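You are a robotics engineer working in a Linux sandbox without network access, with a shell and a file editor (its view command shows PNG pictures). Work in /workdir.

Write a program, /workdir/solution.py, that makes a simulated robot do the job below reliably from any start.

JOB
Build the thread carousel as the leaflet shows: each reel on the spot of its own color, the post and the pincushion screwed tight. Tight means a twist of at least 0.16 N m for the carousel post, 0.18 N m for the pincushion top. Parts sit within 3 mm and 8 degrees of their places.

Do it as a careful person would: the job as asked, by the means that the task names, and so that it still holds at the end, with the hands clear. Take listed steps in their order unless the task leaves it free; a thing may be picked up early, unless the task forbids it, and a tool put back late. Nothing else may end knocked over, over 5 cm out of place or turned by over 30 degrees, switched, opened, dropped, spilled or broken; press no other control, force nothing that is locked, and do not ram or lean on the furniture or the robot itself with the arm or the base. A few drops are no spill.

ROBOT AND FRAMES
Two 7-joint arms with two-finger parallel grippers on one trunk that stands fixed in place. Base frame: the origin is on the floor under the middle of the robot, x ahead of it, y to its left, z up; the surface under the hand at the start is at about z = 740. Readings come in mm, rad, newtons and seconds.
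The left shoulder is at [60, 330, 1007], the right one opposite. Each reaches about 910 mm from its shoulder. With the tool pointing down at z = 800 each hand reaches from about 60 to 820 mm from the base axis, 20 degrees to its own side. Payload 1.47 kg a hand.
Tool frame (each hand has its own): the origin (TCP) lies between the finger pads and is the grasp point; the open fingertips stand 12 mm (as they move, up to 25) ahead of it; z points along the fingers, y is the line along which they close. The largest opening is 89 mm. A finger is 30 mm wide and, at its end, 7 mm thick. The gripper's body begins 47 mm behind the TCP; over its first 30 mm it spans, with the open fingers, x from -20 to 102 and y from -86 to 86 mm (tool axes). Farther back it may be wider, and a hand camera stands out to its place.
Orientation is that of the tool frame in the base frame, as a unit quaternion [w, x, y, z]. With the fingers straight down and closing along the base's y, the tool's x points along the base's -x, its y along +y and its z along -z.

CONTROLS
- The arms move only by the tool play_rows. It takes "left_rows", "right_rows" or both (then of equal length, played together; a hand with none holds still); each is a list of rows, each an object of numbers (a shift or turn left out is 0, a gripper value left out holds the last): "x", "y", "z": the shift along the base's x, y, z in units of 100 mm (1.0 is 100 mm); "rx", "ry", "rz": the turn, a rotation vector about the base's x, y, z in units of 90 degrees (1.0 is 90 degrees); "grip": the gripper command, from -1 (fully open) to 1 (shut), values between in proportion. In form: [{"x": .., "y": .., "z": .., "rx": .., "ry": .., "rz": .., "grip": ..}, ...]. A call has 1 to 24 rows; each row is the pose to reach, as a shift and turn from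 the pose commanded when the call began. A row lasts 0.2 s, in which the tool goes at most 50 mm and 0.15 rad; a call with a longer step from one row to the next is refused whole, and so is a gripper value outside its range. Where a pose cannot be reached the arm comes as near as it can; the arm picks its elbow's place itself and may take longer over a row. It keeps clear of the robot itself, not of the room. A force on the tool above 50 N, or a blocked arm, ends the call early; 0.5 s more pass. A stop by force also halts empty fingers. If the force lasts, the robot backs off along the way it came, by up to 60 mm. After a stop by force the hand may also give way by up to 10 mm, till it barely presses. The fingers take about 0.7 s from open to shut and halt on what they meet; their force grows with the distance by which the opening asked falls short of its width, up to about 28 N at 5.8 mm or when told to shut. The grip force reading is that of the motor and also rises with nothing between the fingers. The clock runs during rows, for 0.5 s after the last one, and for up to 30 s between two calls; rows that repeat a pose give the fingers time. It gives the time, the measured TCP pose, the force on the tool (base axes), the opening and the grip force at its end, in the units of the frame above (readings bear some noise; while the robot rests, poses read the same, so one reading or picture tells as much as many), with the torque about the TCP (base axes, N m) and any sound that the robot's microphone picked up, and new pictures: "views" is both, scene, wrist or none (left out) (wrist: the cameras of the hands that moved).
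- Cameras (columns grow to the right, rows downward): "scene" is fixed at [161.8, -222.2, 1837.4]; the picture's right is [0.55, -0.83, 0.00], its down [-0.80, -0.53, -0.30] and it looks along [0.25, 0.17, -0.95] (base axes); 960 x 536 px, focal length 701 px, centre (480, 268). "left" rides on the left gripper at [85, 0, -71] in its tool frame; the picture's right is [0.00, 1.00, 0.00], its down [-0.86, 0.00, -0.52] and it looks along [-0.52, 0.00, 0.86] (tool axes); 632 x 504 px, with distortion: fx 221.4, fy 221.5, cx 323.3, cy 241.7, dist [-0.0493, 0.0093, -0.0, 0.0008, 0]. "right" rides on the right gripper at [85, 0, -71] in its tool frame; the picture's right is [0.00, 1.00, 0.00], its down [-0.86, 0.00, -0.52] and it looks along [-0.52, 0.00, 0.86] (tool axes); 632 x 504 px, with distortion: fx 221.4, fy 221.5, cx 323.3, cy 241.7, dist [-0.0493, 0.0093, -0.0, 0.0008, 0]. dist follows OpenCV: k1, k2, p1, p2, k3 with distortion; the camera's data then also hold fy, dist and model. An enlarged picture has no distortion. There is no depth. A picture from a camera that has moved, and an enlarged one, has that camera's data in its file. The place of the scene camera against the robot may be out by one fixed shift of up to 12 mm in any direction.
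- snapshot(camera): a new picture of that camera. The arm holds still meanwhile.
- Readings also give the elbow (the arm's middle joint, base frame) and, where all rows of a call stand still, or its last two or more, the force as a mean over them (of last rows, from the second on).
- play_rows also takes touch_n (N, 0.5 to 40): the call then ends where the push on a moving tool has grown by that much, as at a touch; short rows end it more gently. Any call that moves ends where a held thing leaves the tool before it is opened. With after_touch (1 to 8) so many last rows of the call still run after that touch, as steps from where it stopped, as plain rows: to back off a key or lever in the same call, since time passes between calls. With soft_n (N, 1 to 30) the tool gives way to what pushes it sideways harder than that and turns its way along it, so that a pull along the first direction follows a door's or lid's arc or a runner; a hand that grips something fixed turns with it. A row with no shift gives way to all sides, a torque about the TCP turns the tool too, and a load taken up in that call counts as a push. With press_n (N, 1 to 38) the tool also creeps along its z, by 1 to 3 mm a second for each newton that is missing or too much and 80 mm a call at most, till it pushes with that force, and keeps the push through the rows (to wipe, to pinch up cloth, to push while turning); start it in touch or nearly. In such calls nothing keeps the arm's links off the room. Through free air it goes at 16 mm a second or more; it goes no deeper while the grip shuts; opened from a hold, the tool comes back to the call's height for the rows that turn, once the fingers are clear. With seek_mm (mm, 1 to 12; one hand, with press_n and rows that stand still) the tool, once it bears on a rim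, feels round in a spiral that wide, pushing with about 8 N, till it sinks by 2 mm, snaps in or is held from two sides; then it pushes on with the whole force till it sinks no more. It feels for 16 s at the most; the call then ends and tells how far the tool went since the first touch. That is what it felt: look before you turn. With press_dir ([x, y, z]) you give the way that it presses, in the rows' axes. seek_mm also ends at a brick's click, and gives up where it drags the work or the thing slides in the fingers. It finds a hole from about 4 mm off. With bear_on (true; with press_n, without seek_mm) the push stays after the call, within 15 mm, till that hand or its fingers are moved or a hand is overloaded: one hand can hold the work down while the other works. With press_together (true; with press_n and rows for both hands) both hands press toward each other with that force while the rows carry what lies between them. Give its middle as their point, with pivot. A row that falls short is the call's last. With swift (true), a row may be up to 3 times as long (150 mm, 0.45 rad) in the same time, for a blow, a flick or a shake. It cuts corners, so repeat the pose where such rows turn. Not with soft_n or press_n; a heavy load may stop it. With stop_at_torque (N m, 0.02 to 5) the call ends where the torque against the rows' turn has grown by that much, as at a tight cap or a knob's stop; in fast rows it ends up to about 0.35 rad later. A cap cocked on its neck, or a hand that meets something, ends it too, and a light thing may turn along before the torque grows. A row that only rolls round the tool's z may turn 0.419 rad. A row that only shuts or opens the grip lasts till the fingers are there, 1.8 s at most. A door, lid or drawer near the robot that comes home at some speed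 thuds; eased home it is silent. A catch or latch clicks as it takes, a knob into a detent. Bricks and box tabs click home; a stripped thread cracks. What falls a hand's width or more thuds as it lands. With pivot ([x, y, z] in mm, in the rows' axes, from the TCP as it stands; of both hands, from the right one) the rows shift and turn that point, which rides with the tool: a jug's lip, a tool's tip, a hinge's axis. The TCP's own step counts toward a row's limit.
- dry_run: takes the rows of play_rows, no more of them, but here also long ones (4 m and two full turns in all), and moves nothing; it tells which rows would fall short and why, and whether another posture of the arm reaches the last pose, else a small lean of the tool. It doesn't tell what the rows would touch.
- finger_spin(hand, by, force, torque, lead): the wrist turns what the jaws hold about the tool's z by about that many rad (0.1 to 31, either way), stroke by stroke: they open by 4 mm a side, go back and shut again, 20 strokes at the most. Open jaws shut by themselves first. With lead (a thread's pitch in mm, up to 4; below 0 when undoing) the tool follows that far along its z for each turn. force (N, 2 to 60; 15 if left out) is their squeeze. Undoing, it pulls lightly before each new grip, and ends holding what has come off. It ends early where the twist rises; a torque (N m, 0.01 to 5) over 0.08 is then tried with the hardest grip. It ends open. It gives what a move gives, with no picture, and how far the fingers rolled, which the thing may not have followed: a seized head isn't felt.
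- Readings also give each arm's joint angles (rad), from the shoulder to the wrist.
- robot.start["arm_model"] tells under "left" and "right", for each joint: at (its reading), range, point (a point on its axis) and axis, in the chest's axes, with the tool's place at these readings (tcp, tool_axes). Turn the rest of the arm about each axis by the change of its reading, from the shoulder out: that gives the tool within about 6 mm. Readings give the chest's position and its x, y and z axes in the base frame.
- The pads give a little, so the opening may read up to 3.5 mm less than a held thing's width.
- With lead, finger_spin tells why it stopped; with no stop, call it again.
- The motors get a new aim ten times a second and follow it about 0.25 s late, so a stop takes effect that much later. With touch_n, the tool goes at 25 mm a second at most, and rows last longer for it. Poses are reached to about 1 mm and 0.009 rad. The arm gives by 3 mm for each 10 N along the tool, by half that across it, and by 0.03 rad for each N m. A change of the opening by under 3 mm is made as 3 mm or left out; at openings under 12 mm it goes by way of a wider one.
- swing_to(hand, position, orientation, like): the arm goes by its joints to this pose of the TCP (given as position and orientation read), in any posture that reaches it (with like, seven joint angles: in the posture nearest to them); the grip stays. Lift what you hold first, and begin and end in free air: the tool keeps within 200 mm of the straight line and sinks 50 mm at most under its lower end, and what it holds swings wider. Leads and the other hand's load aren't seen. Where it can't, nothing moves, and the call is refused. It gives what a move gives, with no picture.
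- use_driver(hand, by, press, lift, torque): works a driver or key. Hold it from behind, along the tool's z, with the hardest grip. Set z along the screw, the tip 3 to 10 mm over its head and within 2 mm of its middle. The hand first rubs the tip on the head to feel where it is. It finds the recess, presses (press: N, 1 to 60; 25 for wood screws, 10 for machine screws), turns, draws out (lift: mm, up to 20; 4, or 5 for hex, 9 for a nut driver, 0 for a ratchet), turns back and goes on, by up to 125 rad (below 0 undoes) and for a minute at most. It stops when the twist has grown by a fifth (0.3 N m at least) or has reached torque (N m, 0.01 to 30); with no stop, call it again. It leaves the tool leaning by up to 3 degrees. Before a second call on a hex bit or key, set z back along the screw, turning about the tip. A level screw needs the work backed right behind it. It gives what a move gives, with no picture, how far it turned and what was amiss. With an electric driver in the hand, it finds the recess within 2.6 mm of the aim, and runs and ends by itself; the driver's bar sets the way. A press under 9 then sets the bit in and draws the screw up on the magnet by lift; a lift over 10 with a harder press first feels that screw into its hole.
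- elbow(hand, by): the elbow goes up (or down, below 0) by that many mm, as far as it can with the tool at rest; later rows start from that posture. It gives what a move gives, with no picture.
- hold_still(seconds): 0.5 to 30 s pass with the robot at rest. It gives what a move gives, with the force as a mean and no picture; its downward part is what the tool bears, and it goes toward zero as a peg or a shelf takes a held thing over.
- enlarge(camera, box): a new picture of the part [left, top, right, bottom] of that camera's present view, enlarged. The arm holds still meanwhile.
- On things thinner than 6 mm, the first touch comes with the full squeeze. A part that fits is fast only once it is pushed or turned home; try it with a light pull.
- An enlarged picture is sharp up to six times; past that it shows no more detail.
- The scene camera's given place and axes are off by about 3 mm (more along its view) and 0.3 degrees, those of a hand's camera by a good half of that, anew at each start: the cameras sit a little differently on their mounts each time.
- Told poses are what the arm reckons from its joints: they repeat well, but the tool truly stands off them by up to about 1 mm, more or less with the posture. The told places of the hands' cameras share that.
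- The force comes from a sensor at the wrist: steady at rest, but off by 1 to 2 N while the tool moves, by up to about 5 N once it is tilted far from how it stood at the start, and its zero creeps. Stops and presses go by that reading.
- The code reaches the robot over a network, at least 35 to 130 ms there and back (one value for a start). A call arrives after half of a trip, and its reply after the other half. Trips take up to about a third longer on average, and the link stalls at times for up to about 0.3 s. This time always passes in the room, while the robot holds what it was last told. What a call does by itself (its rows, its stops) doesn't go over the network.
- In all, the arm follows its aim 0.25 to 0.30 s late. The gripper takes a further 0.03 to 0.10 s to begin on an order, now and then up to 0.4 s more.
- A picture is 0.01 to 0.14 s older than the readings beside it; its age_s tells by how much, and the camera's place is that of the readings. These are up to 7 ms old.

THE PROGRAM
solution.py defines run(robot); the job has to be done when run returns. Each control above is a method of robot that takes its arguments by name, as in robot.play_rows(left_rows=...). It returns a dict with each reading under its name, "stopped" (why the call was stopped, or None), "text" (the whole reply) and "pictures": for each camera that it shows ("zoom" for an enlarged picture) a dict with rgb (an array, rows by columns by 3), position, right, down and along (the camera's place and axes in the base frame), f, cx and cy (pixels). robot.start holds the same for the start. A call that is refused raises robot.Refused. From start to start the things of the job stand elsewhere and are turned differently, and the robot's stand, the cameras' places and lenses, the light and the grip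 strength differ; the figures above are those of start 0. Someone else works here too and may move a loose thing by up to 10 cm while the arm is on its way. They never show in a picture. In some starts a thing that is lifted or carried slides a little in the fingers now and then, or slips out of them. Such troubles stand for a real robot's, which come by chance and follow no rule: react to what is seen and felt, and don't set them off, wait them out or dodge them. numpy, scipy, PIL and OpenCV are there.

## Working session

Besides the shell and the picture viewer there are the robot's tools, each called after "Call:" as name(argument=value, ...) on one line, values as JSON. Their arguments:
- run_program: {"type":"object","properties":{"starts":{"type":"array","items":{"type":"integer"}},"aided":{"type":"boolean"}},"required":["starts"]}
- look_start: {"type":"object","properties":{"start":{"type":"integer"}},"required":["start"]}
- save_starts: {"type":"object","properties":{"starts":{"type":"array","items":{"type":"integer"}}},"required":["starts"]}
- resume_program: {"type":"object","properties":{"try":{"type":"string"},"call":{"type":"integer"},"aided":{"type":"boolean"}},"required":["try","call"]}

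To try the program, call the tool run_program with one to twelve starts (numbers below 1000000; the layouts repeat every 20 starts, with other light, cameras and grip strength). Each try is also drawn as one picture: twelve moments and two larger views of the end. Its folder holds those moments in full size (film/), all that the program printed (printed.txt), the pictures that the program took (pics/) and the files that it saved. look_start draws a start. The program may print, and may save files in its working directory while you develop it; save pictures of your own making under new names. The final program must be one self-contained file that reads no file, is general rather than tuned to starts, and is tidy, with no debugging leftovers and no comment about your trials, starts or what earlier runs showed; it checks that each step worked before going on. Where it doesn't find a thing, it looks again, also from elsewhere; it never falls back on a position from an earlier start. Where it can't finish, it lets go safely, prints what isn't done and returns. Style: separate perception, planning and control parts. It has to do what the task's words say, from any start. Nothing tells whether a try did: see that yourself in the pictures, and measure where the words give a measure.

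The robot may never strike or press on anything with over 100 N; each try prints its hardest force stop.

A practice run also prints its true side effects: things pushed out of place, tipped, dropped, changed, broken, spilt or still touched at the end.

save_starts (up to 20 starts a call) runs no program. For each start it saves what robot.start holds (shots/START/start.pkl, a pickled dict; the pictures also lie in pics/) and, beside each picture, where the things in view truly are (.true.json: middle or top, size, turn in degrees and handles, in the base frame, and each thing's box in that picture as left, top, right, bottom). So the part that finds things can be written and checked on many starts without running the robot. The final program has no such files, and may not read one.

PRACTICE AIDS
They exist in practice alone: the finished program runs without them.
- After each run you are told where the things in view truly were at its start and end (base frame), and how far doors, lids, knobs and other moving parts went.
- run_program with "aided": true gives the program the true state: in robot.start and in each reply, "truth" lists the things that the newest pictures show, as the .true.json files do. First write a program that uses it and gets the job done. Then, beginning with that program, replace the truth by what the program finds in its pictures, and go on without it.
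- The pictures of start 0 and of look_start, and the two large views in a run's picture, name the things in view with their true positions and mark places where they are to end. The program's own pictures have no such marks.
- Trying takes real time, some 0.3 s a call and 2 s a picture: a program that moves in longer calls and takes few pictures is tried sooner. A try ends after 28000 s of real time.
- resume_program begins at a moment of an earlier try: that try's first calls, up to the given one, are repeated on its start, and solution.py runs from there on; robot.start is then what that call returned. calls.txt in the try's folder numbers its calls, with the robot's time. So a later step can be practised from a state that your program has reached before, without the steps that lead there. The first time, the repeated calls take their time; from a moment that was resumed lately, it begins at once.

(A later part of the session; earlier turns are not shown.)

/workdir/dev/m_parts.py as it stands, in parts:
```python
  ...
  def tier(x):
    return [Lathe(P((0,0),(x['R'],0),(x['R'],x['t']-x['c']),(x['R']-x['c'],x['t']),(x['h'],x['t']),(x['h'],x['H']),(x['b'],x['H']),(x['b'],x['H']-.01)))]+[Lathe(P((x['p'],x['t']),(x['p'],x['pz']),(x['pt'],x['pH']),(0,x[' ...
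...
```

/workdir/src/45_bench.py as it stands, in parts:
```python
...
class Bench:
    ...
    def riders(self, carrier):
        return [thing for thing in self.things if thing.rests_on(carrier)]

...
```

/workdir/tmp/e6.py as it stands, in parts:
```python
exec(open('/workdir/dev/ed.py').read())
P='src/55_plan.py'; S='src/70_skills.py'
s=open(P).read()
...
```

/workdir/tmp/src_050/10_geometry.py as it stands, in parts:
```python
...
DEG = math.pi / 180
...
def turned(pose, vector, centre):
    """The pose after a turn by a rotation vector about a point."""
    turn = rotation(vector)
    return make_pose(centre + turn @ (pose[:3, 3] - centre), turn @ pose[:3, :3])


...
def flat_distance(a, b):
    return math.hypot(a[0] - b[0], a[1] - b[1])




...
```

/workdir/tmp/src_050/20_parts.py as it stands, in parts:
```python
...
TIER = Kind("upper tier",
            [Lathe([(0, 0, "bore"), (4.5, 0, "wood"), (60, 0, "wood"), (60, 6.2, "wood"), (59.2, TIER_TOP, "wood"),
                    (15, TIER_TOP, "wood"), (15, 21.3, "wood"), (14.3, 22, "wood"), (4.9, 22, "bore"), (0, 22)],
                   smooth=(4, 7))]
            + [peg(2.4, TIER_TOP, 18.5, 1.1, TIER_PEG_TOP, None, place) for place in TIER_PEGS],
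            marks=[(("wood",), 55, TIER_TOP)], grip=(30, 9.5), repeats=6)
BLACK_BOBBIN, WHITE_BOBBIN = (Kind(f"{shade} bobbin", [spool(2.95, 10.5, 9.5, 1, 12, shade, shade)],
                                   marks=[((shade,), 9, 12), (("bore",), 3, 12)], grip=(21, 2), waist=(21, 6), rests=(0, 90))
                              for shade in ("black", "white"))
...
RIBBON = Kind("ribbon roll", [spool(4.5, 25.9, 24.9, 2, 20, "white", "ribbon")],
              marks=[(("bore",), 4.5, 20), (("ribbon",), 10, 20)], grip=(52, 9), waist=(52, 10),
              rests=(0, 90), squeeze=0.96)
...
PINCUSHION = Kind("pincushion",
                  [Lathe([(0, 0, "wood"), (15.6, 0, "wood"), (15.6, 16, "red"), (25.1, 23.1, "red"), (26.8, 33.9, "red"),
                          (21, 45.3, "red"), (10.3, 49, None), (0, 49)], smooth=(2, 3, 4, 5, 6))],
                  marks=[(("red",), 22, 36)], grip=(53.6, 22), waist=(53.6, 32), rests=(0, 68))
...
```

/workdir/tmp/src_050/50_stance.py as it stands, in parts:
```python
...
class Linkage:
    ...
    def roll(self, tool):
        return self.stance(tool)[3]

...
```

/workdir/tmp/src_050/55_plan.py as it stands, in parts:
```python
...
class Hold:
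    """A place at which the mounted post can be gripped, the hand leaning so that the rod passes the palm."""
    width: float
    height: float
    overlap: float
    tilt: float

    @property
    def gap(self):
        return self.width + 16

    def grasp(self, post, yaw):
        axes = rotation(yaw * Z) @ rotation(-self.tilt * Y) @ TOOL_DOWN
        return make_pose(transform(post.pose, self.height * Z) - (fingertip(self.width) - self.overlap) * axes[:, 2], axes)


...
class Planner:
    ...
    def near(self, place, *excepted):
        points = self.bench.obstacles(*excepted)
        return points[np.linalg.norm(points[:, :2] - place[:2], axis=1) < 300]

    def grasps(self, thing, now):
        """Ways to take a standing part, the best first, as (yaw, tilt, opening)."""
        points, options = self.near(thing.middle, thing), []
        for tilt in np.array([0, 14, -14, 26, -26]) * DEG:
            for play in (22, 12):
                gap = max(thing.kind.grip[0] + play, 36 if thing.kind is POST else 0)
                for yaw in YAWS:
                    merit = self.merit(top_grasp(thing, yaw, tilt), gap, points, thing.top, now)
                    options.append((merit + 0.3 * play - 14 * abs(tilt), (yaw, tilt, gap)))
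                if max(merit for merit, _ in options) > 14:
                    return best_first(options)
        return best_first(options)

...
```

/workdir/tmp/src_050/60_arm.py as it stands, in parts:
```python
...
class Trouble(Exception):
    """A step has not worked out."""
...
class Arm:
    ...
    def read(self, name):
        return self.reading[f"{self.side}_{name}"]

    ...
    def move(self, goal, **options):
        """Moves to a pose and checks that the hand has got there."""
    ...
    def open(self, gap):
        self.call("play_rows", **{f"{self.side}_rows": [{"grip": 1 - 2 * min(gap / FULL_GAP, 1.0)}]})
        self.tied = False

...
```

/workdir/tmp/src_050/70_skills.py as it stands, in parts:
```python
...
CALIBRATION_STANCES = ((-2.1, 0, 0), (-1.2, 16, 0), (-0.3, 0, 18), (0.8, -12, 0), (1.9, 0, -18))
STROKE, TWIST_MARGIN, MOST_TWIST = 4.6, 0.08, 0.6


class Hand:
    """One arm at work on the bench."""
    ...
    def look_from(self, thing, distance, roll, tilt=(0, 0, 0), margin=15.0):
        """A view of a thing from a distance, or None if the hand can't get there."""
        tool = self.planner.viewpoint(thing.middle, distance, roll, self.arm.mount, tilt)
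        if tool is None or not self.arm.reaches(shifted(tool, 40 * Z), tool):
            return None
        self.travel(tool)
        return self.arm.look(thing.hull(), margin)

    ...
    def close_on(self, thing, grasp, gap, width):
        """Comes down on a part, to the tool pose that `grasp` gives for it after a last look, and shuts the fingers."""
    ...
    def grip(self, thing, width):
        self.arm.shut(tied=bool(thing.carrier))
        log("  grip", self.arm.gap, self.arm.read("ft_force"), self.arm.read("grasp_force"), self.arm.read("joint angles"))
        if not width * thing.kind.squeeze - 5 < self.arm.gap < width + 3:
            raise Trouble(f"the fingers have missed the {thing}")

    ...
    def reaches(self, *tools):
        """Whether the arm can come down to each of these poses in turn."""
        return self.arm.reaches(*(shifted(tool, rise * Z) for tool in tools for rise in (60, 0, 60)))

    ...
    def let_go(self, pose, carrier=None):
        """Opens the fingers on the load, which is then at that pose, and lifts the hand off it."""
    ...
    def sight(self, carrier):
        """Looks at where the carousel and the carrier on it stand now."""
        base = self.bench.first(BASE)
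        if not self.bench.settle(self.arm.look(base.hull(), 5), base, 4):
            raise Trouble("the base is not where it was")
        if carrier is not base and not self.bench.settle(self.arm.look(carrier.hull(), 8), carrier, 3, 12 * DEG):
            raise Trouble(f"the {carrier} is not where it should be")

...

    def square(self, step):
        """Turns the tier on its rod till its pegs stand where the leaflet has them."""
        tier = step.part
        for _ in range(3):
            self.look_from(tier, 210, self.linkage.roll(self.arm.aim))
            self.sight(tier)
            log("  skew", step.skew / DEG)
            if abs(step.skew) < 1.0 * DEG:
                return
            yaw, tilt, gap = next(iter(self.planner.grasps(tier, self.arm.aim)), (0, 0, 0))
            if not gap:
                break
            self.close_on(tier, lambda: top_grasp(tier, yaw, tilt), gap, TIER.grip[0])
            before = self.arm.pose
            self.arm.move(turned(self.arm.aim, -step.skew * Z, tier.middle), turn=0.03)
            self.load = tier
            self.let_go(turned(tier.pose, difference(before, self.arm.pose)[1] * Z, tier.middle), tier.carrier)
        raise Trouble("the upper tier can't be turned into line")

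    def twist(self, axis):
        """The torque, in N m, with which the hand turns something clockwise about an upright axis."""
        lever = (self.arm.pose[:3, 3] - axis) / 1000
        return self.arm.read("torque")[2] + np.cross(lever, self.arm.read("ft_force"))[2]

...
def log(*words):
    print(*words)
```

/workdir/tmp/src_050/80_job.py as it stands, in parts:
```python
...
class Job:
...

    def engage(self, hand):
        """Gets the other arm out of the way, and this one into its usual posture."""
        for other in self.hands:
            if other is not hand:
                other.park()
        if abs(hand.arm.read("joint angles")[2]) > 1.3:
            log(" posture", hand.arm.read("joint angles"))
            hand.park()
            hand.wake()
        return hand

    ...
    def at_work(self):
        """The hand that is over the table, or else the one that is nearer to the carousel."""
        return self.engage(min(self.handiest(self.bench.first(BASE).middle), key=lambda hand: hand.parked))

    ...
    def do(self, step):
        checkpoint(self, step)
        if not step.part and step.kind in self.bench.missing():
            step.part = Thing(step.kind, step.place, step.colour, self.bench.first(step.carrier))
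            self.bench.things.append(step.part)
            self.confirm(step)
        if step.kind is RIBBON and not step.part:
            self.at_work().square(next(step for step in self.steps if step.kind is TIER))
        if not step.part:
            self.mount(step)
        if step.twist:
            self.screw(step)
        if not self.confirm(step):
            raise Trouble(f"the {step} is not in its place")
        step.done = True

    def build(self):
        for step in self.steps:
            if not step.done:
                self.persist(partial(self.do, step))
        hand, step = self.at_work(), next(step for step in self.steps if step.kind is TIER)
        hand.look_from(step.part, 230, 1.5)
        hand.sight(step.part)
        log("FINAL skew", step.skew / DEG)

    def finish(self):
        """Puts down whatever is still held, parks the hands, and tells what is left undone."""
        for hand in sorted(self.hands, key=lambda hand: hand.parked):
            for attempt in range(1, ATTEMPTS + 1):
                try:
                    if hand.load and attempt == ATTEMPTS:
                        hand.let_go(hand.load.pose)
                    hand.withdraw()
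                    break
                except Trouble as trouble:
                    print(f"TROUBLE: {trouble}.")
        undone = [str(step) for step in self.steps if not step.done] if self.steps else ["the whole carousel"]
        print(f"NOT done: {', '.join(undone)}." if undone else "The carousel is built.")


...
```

```bash
cd /workdir && for r in runs/04[0-5]_*; do echo -n "$r: "; grep -E "skew" $r/printed.txt | awk '{printf "%s %.1f | ", $1, $NF}'; echo; done; cat dev/s2.sh
```

```text
runs/040_start16: 
runs/040_start18: 
runs/041_start16: 
runs/041_start18: 
runs/042_start18: 
runs/042_start19: 
runs/043_start1: skew 0.3 | FINAL 0.4 | 
runs/043_start10: skew 0.0 | FINAL 0.2 | 
runs/043_start15: skew -0.7 | FINAL -0.2 | 
runs/043_start16: skew -0.1 | FINAL -5.5 | 
runs/043_start18: 
runs/043_start7: skew -0.8 | FINAL -0.8 | 
runs/044_start0: skew 0.4 | FINAL 0.7 | 
runs/044_start16: skew 0.1 | FINAL -0.1 | 
runs/044_start18: skew 1.1 | skew 0.0 | FINAL 0.2 | 
runs/044_start2: skew -0.2 | FINAL -0.2 | 
runs/044_start3: skew 0.9 | FINAL 0.9 | 
runs/044_start4: skew 0.9 | FINAL 1.2 | 
runs/045_start25: skew 0.3 | FINAL 0.3 | 
runs/045_start26: skew -1.2 | skew 0.2 | FINAL -0.4 | 
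runs/045_start28: skew -0.2 | FINAL -0.2 | 
runs/045_start29: skew -0.2 | FINAL -0.3 | 
runs/045_start31: skew -0.0 | FINAL 0.1 | 
runs/045_start32: skew -0.5 | FINAL -0.4 | 
#!/bin/bash
for d in /workdir/runs/$1_start*; do echo "== $(basename $d)"; awk '/^STEP/{s=$2; next} /^ hold/{tw=""} /  twists/{tw=tw" "$3; next} /TROUBLE|Trying|STUCK|NOT |Error|Giving|^stock \[.+\]|File.*line|FINAL|built|posture|shift lying.*reel/{print s": "$0} END{print "twists"tw}' $d/printed.txt | sed 's/  */ /g' | cut -c1-${2:-130} | head -${3:-14}; done
```

```bash
cd /workdir && grep -A150 "STEP 16" runs/043_start16/printed.txt | grep -v "elbow\|  -> " | cut -c1-170 | head -70
```

```text
STEP 16 ribbon roll t=697.6
  settle base v145 [425.37  99.98 739.88] [-0.17  0.03 -0.12] -0.0 0.88 0.54
  settle upper tier v146 [425.35 100.35 848.89] [ 0.11 -0.05  0.01] -0.5 0.71 0.71
  skew -0.05635859234208155
 pick ribbon roll right 252 0 74
  settle ribbon roll v147 [ 306.66 -347.51  740.61] [-0.53  0.37  0.61] -0.0 0.87 0.88
  grip 49.1 [0.3, 0.7, -0.1] 23.4 [0.241, -0.314, -0.407, 3.023, -0.311, 0.428, -1.121]
  held v148 [0.1  0.26 0.09] 0.84 0.52
  settle base v149 [425.73  99.89 739.84] [ 0.36 -0.08 -0.16] 0.1 0.96 0.74
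  settle post v150 [425.48 100.03 763.84] [-0.14  0.04 -0.  ] -0.0 0.85 0.95
  held v151 [-0.61 -0.32  0.09] 0.84 0.70
  above [ 0.4  -0.29 55.19]
   lower 918.8 [425.77  99.95 922.53] [0.3, 0.0, 0.2]
   lower 870.5 [425.47 100.15 911.13] [0.0, -0.1, 0.8]
   lower 870.5 [425.47 100.25 911.13] [0.1, -0.1, 0.8]
   ! 733.7 {'the right tool went since the first touch': [-0.8, -0.6, -40.0]}
   ! stop 733.7 stopped in row 2 (right hand): it sank and bears again, or is held from two sides; the commanded pose is now the measured one
   SEEK [424.81  99.77 871.23] [0.3, 0.8, 0.8] 733.7 stopped in row 2 (right hand): it sank and bears again, or is held from two sides; the commanded pose is now the meas
  in [-0.66 -0.26  0.39] [0.3, 0.8, 0.8] 49.1 True
  settle ribbon roll v152 [425.07  99.95 870.86] [-0.4  -0.09  0.01] 0.0 0.76 0.79
STEP 17 tape measure t=735.8
 pick tape measure right 312 0 70
  settle tape measure v153 [ 261.61 -196.    740.18] [-0.63  0.02  0.18] 0.0 0.81 0.96
  grip 47.5 [0.4, -0.2, -0.1] 23.8 [0.632, -0.297, -0.059, 3.049, -0.052, 0.389, -1.681]
  held v154 [0.55 0.   0.09] 0.87 0.93
  settle base v155 [425.78  99.97 739.87] [ 0.05  0.08 -0.13] -0.0 0.97 0.76
  settle post v156 [425.7  100.08 763.87] [ 0.18 -0.04  0.  ] -0.0 0.85 0.87
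  held v157 [-0.2   0.59 -0.1 ] 0.82 0.95
  above [-0.35  0.55 35.42]
  in [ 0.15 -0.05  0.02] [0.7, 0.3, 0.4] 46.7 False
  settle tape measure v158 [425.21  99.75 890.85] [-0.49 -0.33 -0.02] -0.0 0.79 0.95
STEP 18 pincushion t=759.6
 pick pincushion left 96 0 75.6
  settle pincushion v159 [266.69 432.74 739.8 ] [-0.5  -0.25 -0.2 ] -0.0 0.73 0.63
  grip 53.2 [0.1, -0.3, 0.8] 23.7 [-0.213, -0.457, -0.356, 3.075, -0.312, 0.518, -1.724]
  held v160 [-0.04 -0.52  0.25] 0.85 0.56
  settle base v161 [425.79 100.15 739.91] [ 0.01  0.18 -0.09] -0.1 0.89 0.59
  settle post v162 [425.52 100.21 763.91] [-0.19 -0.04  0.  ] -0.0 1.00 0.91
  held v163 [-0.71  0.31 -0.21] 0.85 0.60
  above [-0.09  0.18 14.55]
  in [0.11 0.18 3.25] [0.9, 0.2, 0.7] 53.2 True
  stroke True [425.3, 100.4, 957.8] 52.9 [0.0, -0.1, 0.8] [0.0, 0.01, -0.04]
  stroke True [424.9, 100.2, 956.5] 52.9 [0.0, 0.0, 0.6] [0.02, 0.03, -0.04]
  stroke True [424.9, 99.9, 955.3] 53.2 [-2.9, 0.6, 1.4] [0.01, 0.03, 0.02]
  stroke True [425.1, 100.3, 954.9] 53.2 [0.1, 0.0, 0.9] [0.01, 0.01, -0.04]
  twists 1.85 0.26 [-0.1, -0.6, 1.9]
  settle pincushion v164 [425.79 100.43 910.9 ] [ 0.28  0.22 -0.01] -0.0 0.58 0.60
  settle base v166 [425.54 100.46 739.9 ] [-0.25  0.31 -0.1 ] 0.0 0.78 0.46
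  settle upper tier v167 [425.34 101.03 848.88] [-0.03  0.23 -0.01] -5.4 0.61 0.59
FINAL skew -5.5006943765453915
The carousel is built.
                                                                                                                                                                          
```

```bash
cd /workdir && grep -c SEEK runs/04[45]_*/printed.txt | tr '\n' ' '; python - <<'E'
p='src/70_skills.py'; s=open(p).read()
a=s.index("    def square(self, step):"); b=s.index("    def twist(self, axis):")
s=s[:a]+'''    def measure_skew(self, step):
        """How far the tier, which is free to turn on its rod, stands turned from its place."""
        self.look_from(step.part, 230, self.linkage.roll(self.arm.aim))
        self.sight(step.part)
        log("  skew", step.skew / DEG)
        return step.skew

    def turn_tier(self, tier, angle):
        """Turns the tier on its rod by one of the bobbins on its pegs."""
        bobbins = [rider for rider in self.bench.riders(tier) if rider.kind in (BLACK_BOBBIN, WHITE_BOBBIN)]
        for bobbin in sorted(bobbins, key=lambda bobbin: flat_distance(bobbin.middle, self.linkage.shoulder)):
            for yaw, tilt, gap in self.planner.grasps(bobbin, self.arm.aim)[:2]:
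                grasp = partial(top_grasp, bobbin, yaw, tilt)
                if self.reaches(grasp()):
                    log(" handle", bobbin, round(yaw / DEG), round(tilt / DEG), gap)
                    self.close_on(bobbin, grasp, gap, bobbin.kind.grip[0])
                    self.arm.move(turned(self.arm.aim, angle * Z, tier.middle), turn=0.03)
                    tier.pose, self.load = turned(tier.pose, angle * Z, tier.middle), bobbin
                    return self.let_go(bobbin.pose, tier)
        raise Trouble(f"the {self.arm.side} hand can't get at the tier to turn it")

    def square(self, step):
        """Turns the tier till its pegs stand where the leaflet has them."""
        for _ in range(3):
            if abs(self.measure_skew(step)) < SLIGHT_SKEW:
                return
            self.turn_tier(step.part, -step.skew)
        if abs(self.measure_skew(step)) > MOST_SKEW:
            raise Trouble("the upper tier can't be turned into line")

'''+s[b:]
s=s.replace("STROKE, TWIST_MARGIN, MOST_TWIST = 4.6, 0.08, 0.6\n","STROKE, TWIST_MARGIN, MOST_TWIST = 4.6, 0.08, 0.6\nSLIGHT_SKEW, MOST_SKEW = 1.3 * DEG, 3 * DEG\n")
open(p,'w').write(s)
p='src/55_plan.py'; s=open(p).read()
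old="""        points, options = self.near(thing.middle, thing), []
        for tilt in np.array("""
assert old in s
s=s.replace(old,"""        points, options = self.near(thing.middle, thing, thing.carrier), []
        for tilt in np.array(""")
open(p,'w').write(s)
p='src/80_job.py'; s=open(p).read()
s=s.replace("""        if step.kind is RIBBON and not step.part:
            self.at_work().square(next(step for step in self.steps if step.kind is TIER))
""","""        if step.kind is PINCUSHION and not step.part:
            self.at_work().square(self.tier_step)
""")
a=s.index("        hand, step = self.at_work(), next(step"); b=s.index("    def finish(self):")
s=s[:a]+"        self.tier_step.done = abs(self.at_work().measure_skew(self.tier_step)) < MOST_SKEW\n\n"+s[b:]
s=s.replace("""    def engage(self, hand):""","""    @property
    def tier_step(self):
        return next(step for step in self.steps if step.kind is TIER)

    def engage(self, hand):""")
open(p,'w').write(s)
E
cat dev/resume.sh; ls runs/043_start16/state_7*; dev/resume.sh 043_start16 735.8
```

```text
runs/044_start0/printed.txt:2 runs/044_start16/printed.txt:1 runs/044_start18/printed.txt:0 runs/044_start2/printed.txt:0 runs/044_start3/printed.txt:0 runs/044_start4/printed.txt:2 runs/045_start25/printed.txt:1 runs/045_start26/printed.txt:0 runs/045_start28/printed.txt:1 runs/045_start29/printed.txt:2 runs/045_start31/printed.txt:1 runs/045_start32/printed.txt:1 #!/bin/bash
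# resume.sh RUN TIME [extra files] : builds a solution that goes on from that checkpoint; prints the call number
cd /workdir
echo "RESUME = '$(base64 -w0 runs/$1/state_$2.pkl)'" > tmp/resume.py
grep " $2 s" runs/$1/calls.txt
shift; shift
dev/build.sh tmp/resume.py "$@"
runs/043_start16/state_735.8.pkl
runs/043_start16/state_759.6.pkl
571 735.8 s play_rows
572 735.8 s enlarge
2245 solution.py
```

Call:
resume_program(try="043_start16", call=572, aided=true)

```text
start 16: the program ran to its end; ended at 860 s after 83 calls; force stops 0; side effects: none; picture: runs/051_start16/film.png
truly, at the start (base frame, mm): quilting thread reel middle [455.0, 270.0, 763.0], turned -127.0 degrees; quilting thread reel middle [246.0, 363.0, 763.0], turned -92.0 degrees; quilting thread reel middle [460.0, 465.0, 763.0], turned 97.0 degrees; quilting thread reel middle [241.0, 503.0, 763.0], turned -141.0 degrees; quilting thread reel middle [588.0, 387.0, 763.0], turned -88.0 degrees; quilting thread reel middle [340.0, 274.0, 763.0], turned -18.0 degrees; quilting thread reel middle [481.0, 394.0, 763.0], turned -7.0 degrees; quilting thread reel middle [383.0, 402.0, 763.0], turned -5.0 degrees; upper tier middle [482.0, -168.0, 751.0], turned 110.0 degrees; brass thimble middle [507.0, -52.0, 751.0], turned 6.0 degrees; wound bobbin middle [429.0, -58.0, 746.0], turned 164.0 degrees; wound bobbin middle [269.0, -27.0, 746.0], turned 14.0 degrees; brass thimble middle [328.0, -274.0, 751.0], turned 73.0 degrees; wound bobbin middle [588.0, -69.0, 746.0], turned -44.0 degrees; wound bobbin middle [637.0, -199.0, 746.0], turned 121.0 degrees; ribbon roll middle [306.0, -348.0, 750.0], turned 82.0 degrees
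truly, at the end (base frame, mm): quilting thread reel middle [351.0, 100.0, 787.0], turned -67.0 degrees; quilting thread reel middle [372.0, 48.0, 787.0], turned 160.0 degrees; quilting thread reel middle [425.0, 27.0, 787.0], turned 18.0 degrees; quilting thread reel middle [478.0, 48.0, 787.0], turned 87.0 degrees; quilting thread reel middle [499.0, 101.0, 787.0], turned -47.0 degrees; quilting thread reel middle [477.0, 153.0, 787.0], turned -77.0 degrees; quilting thread reel middle [424.0, 174.0, 787.0], turned 19.0 degrees; quilting thread reel middle [373.0, 152.0, 787.0], turned -101.0 degrees; upper tier middle [425.0, 101.0, 860.0], turned 145.0 degrees; brass thimble middle [380.0, 105.0, 867.0], turned 50.0 degrees; wound bobbin middle [399.0, 65.0, 862.0], turned -162.0 degrees; wound bobbin middle [406.0, 141.0, 862.0], turned 9.0 degrees; brass thimble middle [469.0, 97.0, 867.0], turned 91.0 degrees; wound bobbin middle [451.0, 137.0, 862.0], turned -73.0 degrees; wound bobbin middle [443.0, 60.0, 862.0], turned 140.0 degrees; ribbon roll middle [425.0, 100.0, 881.0], turned 149.0 degrees
```

```bash
cd /workdir && grep -v "elbow\|  -> " runs/051_start16/printed.txt | cut -c1-170 | head -70; for r in runs/04[45]_*; do grep -B3 -A1 SEEK $r/printed.txt | grep -E "SEEK|  in|lower" | cut -c1-70; grep -B25 SEEK $r/printed.txt | grep STEP | tail -1; done
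```

```text
STEP 17 tape measure t=735.8
 pick tape measure right 312 0 70
  settle tape measure v000 [ 261.66 -195.79  740.01] [-0.58  0.22  0.01] -0.0 0.79 0.96
  grip 47.5 [0.2, 0.1, 0.1] 23.5 [0.63, -0.293, -0.056, 3.047, -0.052, 0.389, -1.676]
  held v001 [ 0.29  0.29 -0.02] 0.86 0.94
  settle base v002 [425.82  99.82 739.84] [ 0.09 -0.08 -0.16] -0.0 0.98 0.75
  settle post v003 [425.6   99.99 763.84] [ 0.04  0.03 -0.  ] -0.0 0.89 0.93
  held v004 [-0.33  0.19 -0.  ] 0.81 0.96
  above [ 0.34 -0.65 34.79]
  in [ 0.46 -0.2  -0.01] [0.8, 0.3, 0.4] 47.2 False
  settle tape measure v005 [425.39  99.82 890.84] [-0.21 -0.17 -0.  ] -0.0 0.74 0.96
STEP 18 pincushion t=759.4
  settle base v007 [425.49 100.   739.92] [-0.33  0.18 -0.08] -0.0 0.82 0.56
  settle upper tier v008 [425.43 100.51 848.91] [ 0.05  0.08 -0.01] -0.1 0.76 0.69
  skew -0.11789830329820228
 pick pincushion left 96 0 75.6
  settle pincushion v009 [266.64 432.81 739.73] [-0.55 -0.18 -0.27] -0.0 0.82 0.62
  grip 53.2 [0.4, -0.3, 0.8] 23.4 [-0.213, -0.457, -0.358, 3.077, -0.314, 0.518, -1.73]
  held v010 [-0.13 -0.41  0.14] 0.82 0.56
  settle base v011 [425.3  100.35 739.92] [-0.19  0.36 -0.08] -0.0 0.85 0.60
  settle post v012 [425.08 100.49 763.92] [-0.01 -0.03  0.  ] 0.0 0.81 0.86
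  held v013 [-0.16  0.54 -0.29] 0.82 0.60
  above [ 0.49 -0.1  14.85]
  in [ 0.27 -0.07  3.15] [-0.1, -0.4, 0.8] 53.2 True
  stroke True [424.3, 100.0, 957.4] 52.9 [-1.3, -2.9, 1.0] [0.2, 0.18, 0.01]
  stroke True [424.4, 100.2, 956.4] 52.9 [-1.7, -2.0, 0.9] [-0.02, -0.03, 0.02]
  stroke True [424.4, 100.1, 955.9] 53.2 [-0.1, -0.3, 0.8] [0.03, 0.04, -0.04]
  stroke True [424.7, 99.8, 954.9] 53.2 [-0.1, 0.0, 0.5] [0.01, 0.01, -0.04]
  twists 1.85 0.77 [-0.6, -1.5, 0.6]
  settle pincushion v014 [425.66 100.29 910.92] [ 0.6  -0.21 -0.01] -0.0 0.60 0.62
  settle base v016 [425.37 100.36 739.83] [ 0.07  0.   -0.17] -0.0 0.75 0.46
  settle upper tier v017 [425.34 100.92 848.82] [ 0.04  0.07 -0.01] -5.6 0.60 0.80
  skew -5.751061543494931
NOT done: upper tier.
                                                                                                                                                                          
   lower 848.5 [425.94 -50.15 910.38] [0.2, -0.2, -0.3]
   SEEK [424.75 -49.9  848.48] [0.6, -0.2, 0.7] 571.5 stopped in row 2
  in [-0.37  0.06 -0.36] [0.6, -0.2, 0.7] 30.0 True
   lower 870.7 [425.38 -49.63 911.58] [-0.4, -0.6, 0.7]
   SEEK [424.6  -49.85 871.58] [0.4, -0.4, 0.9] 758.0 stopped in row 2
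  in [-0.4   0.08  0.6 ] [0.3, -0.5, 3.1] 47.2 False
STEP 9 upper tier t=541.6
   lower 870.5 [426.01 100.74 911.23] [0.1, -0.6, 0.4]
   SEEK [425.31 100.44 871.33] [0.8, 0.2, 1.0] 766.6 stopped in row 2 
  in [-0.25  0.1   0.5 ] [0.5, -0.2, 2.6] 49.7 False
STEP 16 ribbon roll t=725.6
   lower 848.5 [425.09  49.99 853.33] [0.0, -0.2, -0.7]
   lower 848.5 [425.39  50.29 853.23] [-0.2, -0.6, 0.2]
   SEEK [423.99  49.83 851.1 ] [-0.1, 4.4, 7.7] 561.9 None
  in [-1.24  0.23  2.09] [-0.8, 2.9, 11.2] 28.8 False
   lower 870.6 [425.56  50.45 911.23] [0.1, -0.4, 0.7]
   SEEK [425.43  49.79 871.02] [-0.2, -0.5, 1.4] 743.7 stopped in row 
  in [ 0.24 -0.16  0.13] [-0.2, -0.5, 1.4] 48.0 True
STEP 16 ribbon roll t=711.1
   lower 870.6 [425.73 -50.81 910.96] [-1.0, -0.5, 0.1]
   SEEK [425.19 -51.03 871.06] [-0.5, -0.3, 0.0] 694.3 stopped in row 
  in [ 0.1  -0.29  0.19] [-0.5, -0.3, 0.0] 50.0 True
STEP 16 ribbon roll t=658.7
   lower 870.5 [425.18 -49.41 911.16] [-0.9, -0.8, 0.1]
   SEEK [424.04 -49.4  871.17] [-0.5, -0.5, 0.4] 721.6 stopped in row 
  in [-0.84  0.46  0.36] [-0.5, -0.5, 0.4] 49.2 True
STEP 16 ribbon roll t=686.5
   lower 870.6 [425.2   50.72 911.61] [-0.4, -0.9, 0.8]
   SEEK [425.18  49.96 871.41] [0.0, -0.5, 1.1] 664.6 stopped in row 2
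  in [-0.14  0.29  0.55] [-0.1, -0.7, 2.9] 49.5 False
   lower 890.5 [425.85  49.86 910.61] [0.0, -0.6, 0.5]
   SEEK [425.1   49.53 890.31] [0.1, -0.7, 1.8] 696.7 stopped in row 2
  in [-0.41 -0.26 -0.52] [0.1, -0.7, 1.8] 47.2 True
STEP 17 tape measure t=667.7
   lower 870.5 [475.3  -49.21 911.07] [-0.2, -0.5, 0.4]
   SEEK [474.8  -49.5  870.98] [0.4, 0.1, 0.5] 962.9 stopped in row 2 
  in [-0.37 -0.24  0.16] [0.4, 0.1, 0.5] 48.8 True
STEP 16 ribbon roll t=926.3
   lower 870.5 [425.25  50.16 911.17] [0.3, -0.3, 0.3]
   SEEK [423.81  50.95 871.37] [0.9, 0.1, -0.2] 730.8 stopped in row 2
  in [-0.93  1.18  0.53] [0.4, -0.4, 2.3] 48.2 False
STEP 16 ribbon roll t=694.5
```

```bash
cd /workdir; diff tmp/src_043/70_skills.py tmp/src_044/70_skills.py | grep -n -i "twist\|tight" ; for r in runs/04[345]_*; do echo -n "$r: "; awk '/^ hold/{printf "%s %s |", $2, $3} /  twists/{printf " %s:%s", $2,$3} /FINAL/{printf " F %.1f", $3}' $r/printed.txt; echo; done
```

```text
2:< STROKE, TWIST_MARGIN, HOME_TWIST = 4.6, 0.08, 0.33
4:> STROKE, TWIST_MARGIN, MOST_TWIST = 4.6, 0.08, 0.6
33:<             if twist < HOME_TWIST:
35:>             if twist < MOST_TWIST:
runs/043_start1: right Hold(width=37.8, | 0.5:0.23 0.1:0.15 0.1:0.11 0.1:0.45 1.85:0.28 F 0.4
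runs/043_start10: right Hold(width=37.8, | 0.5:0.32 0.1:0.21 0.1:0.1 0.1:0.44 1.85:0.82 F 0.2
runs/043_start15: left Hold(width=37.8, | 0.5:0.48 1.85:0.49 F -0.2
runs/043_start16: left Hold(width=37.8, | 0.5:0.37 1.85:0.26 F -5.5
runs/043_start18: left Hold(width=37.8, | 0.5:0.22 0.1:0.13 0.1:0.11 0.1:0.06
runs/043_start7: left Hold(width=37.8, | 0.5:0.49 1.85:0.74 F -0.8
runs/044_start0: right Hold(width=37.8, | 0.5:0.38 0.1:0.35 0.1:0.22 0.1:0.32 1.85:0.32 F 0.7
runs/044_start16: left Hold(width=37.8, | 0.5:0.43 0.1:0.27 0.1:0.15 0.1:0.09 1.85:0.34 F -0.1
runs/044_start18: left Hold(width=37.8, | 0.5:0.22 0.1:0.14 0.1:0.05 0.1:0.05 1.85:0.41 F 0.2
runs/044_start2: left Hold(width=37.8, | 0.5:0.28 0.1:0.08 0.1:0.54 0.1:0.49 1.85:0.36 F -0.2
runs/044_start3: right Hold(width=37.8, | 0.5:0.31 0.1:0.33 0.1:0.41 0.1:0.27 1.85:0.5 F 0.9
runs/044_start4: left Hold(width=37.8, | 0.5:0.23 0.1:0.14 0.1:0.06 0.1:-0.04 1.85:0.27 F 1.2
runs/045_start25: right Hold(width=37.8, | 0.5:0.39 0.1:0.29 0.1:0.05 0.1:0.45 1.85:0.33 F 0.3
runs/045_start26: left Hold(width=37.8, | 0.5:0.22 0.1:0.1 0.1:-0.01 0.1:0.29 1.85:0.65 F -0.4
runs/045_start28: right Hold(width=37.8, | 0.5:0.4 0.1:0.51 0.1:0.27 0.1:0.37 1.85:0.38 F -0.2
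runs/045_start29: left Hold(width=37.8, | 0.5:0.47 0.1:0.22 0.1:0.13 0.1:0.0 1.85:0.38 F -0.3
runs/045_start31: right Hold(width=37.8, | 0.5:0.25 0.1:0.27 0.1:0.33 0.1:0.24 1.85:0.4 F 0.1
runs/045_start32: left Hold(width=37.8, | 0.5:0.17 0.1:0.02 0.1:0.24 0.1:0.41 1.85:0.54 F -0.4
```

```bash
cd /workdir && sed -i 's/^SLIGHT_SKEW, MOST_SKEW = 1.3 \* DEG, 3 \* DEG/SLIGHT_SKEW, MOST_SKEW = 1.3 * DEG, 3.8 * DEG/' src/70_skills.py && cat > tmp/skew.py <<'E'

_square = Hand.square
def _skewing(hand, step):
    hand.measure_skew(step)
    angle = (5 if int(hand.arm.reading["time_s"]) % 2 else -5) * DEG
    print("INJECT skew", angle / DEG)
    hand.turn_tier(step.part, angle)
    return _square(hand, step)
Hand.square = _skewing
E
dev/build.sh tmp/skew.py
```

```text
2253 solution.py
```

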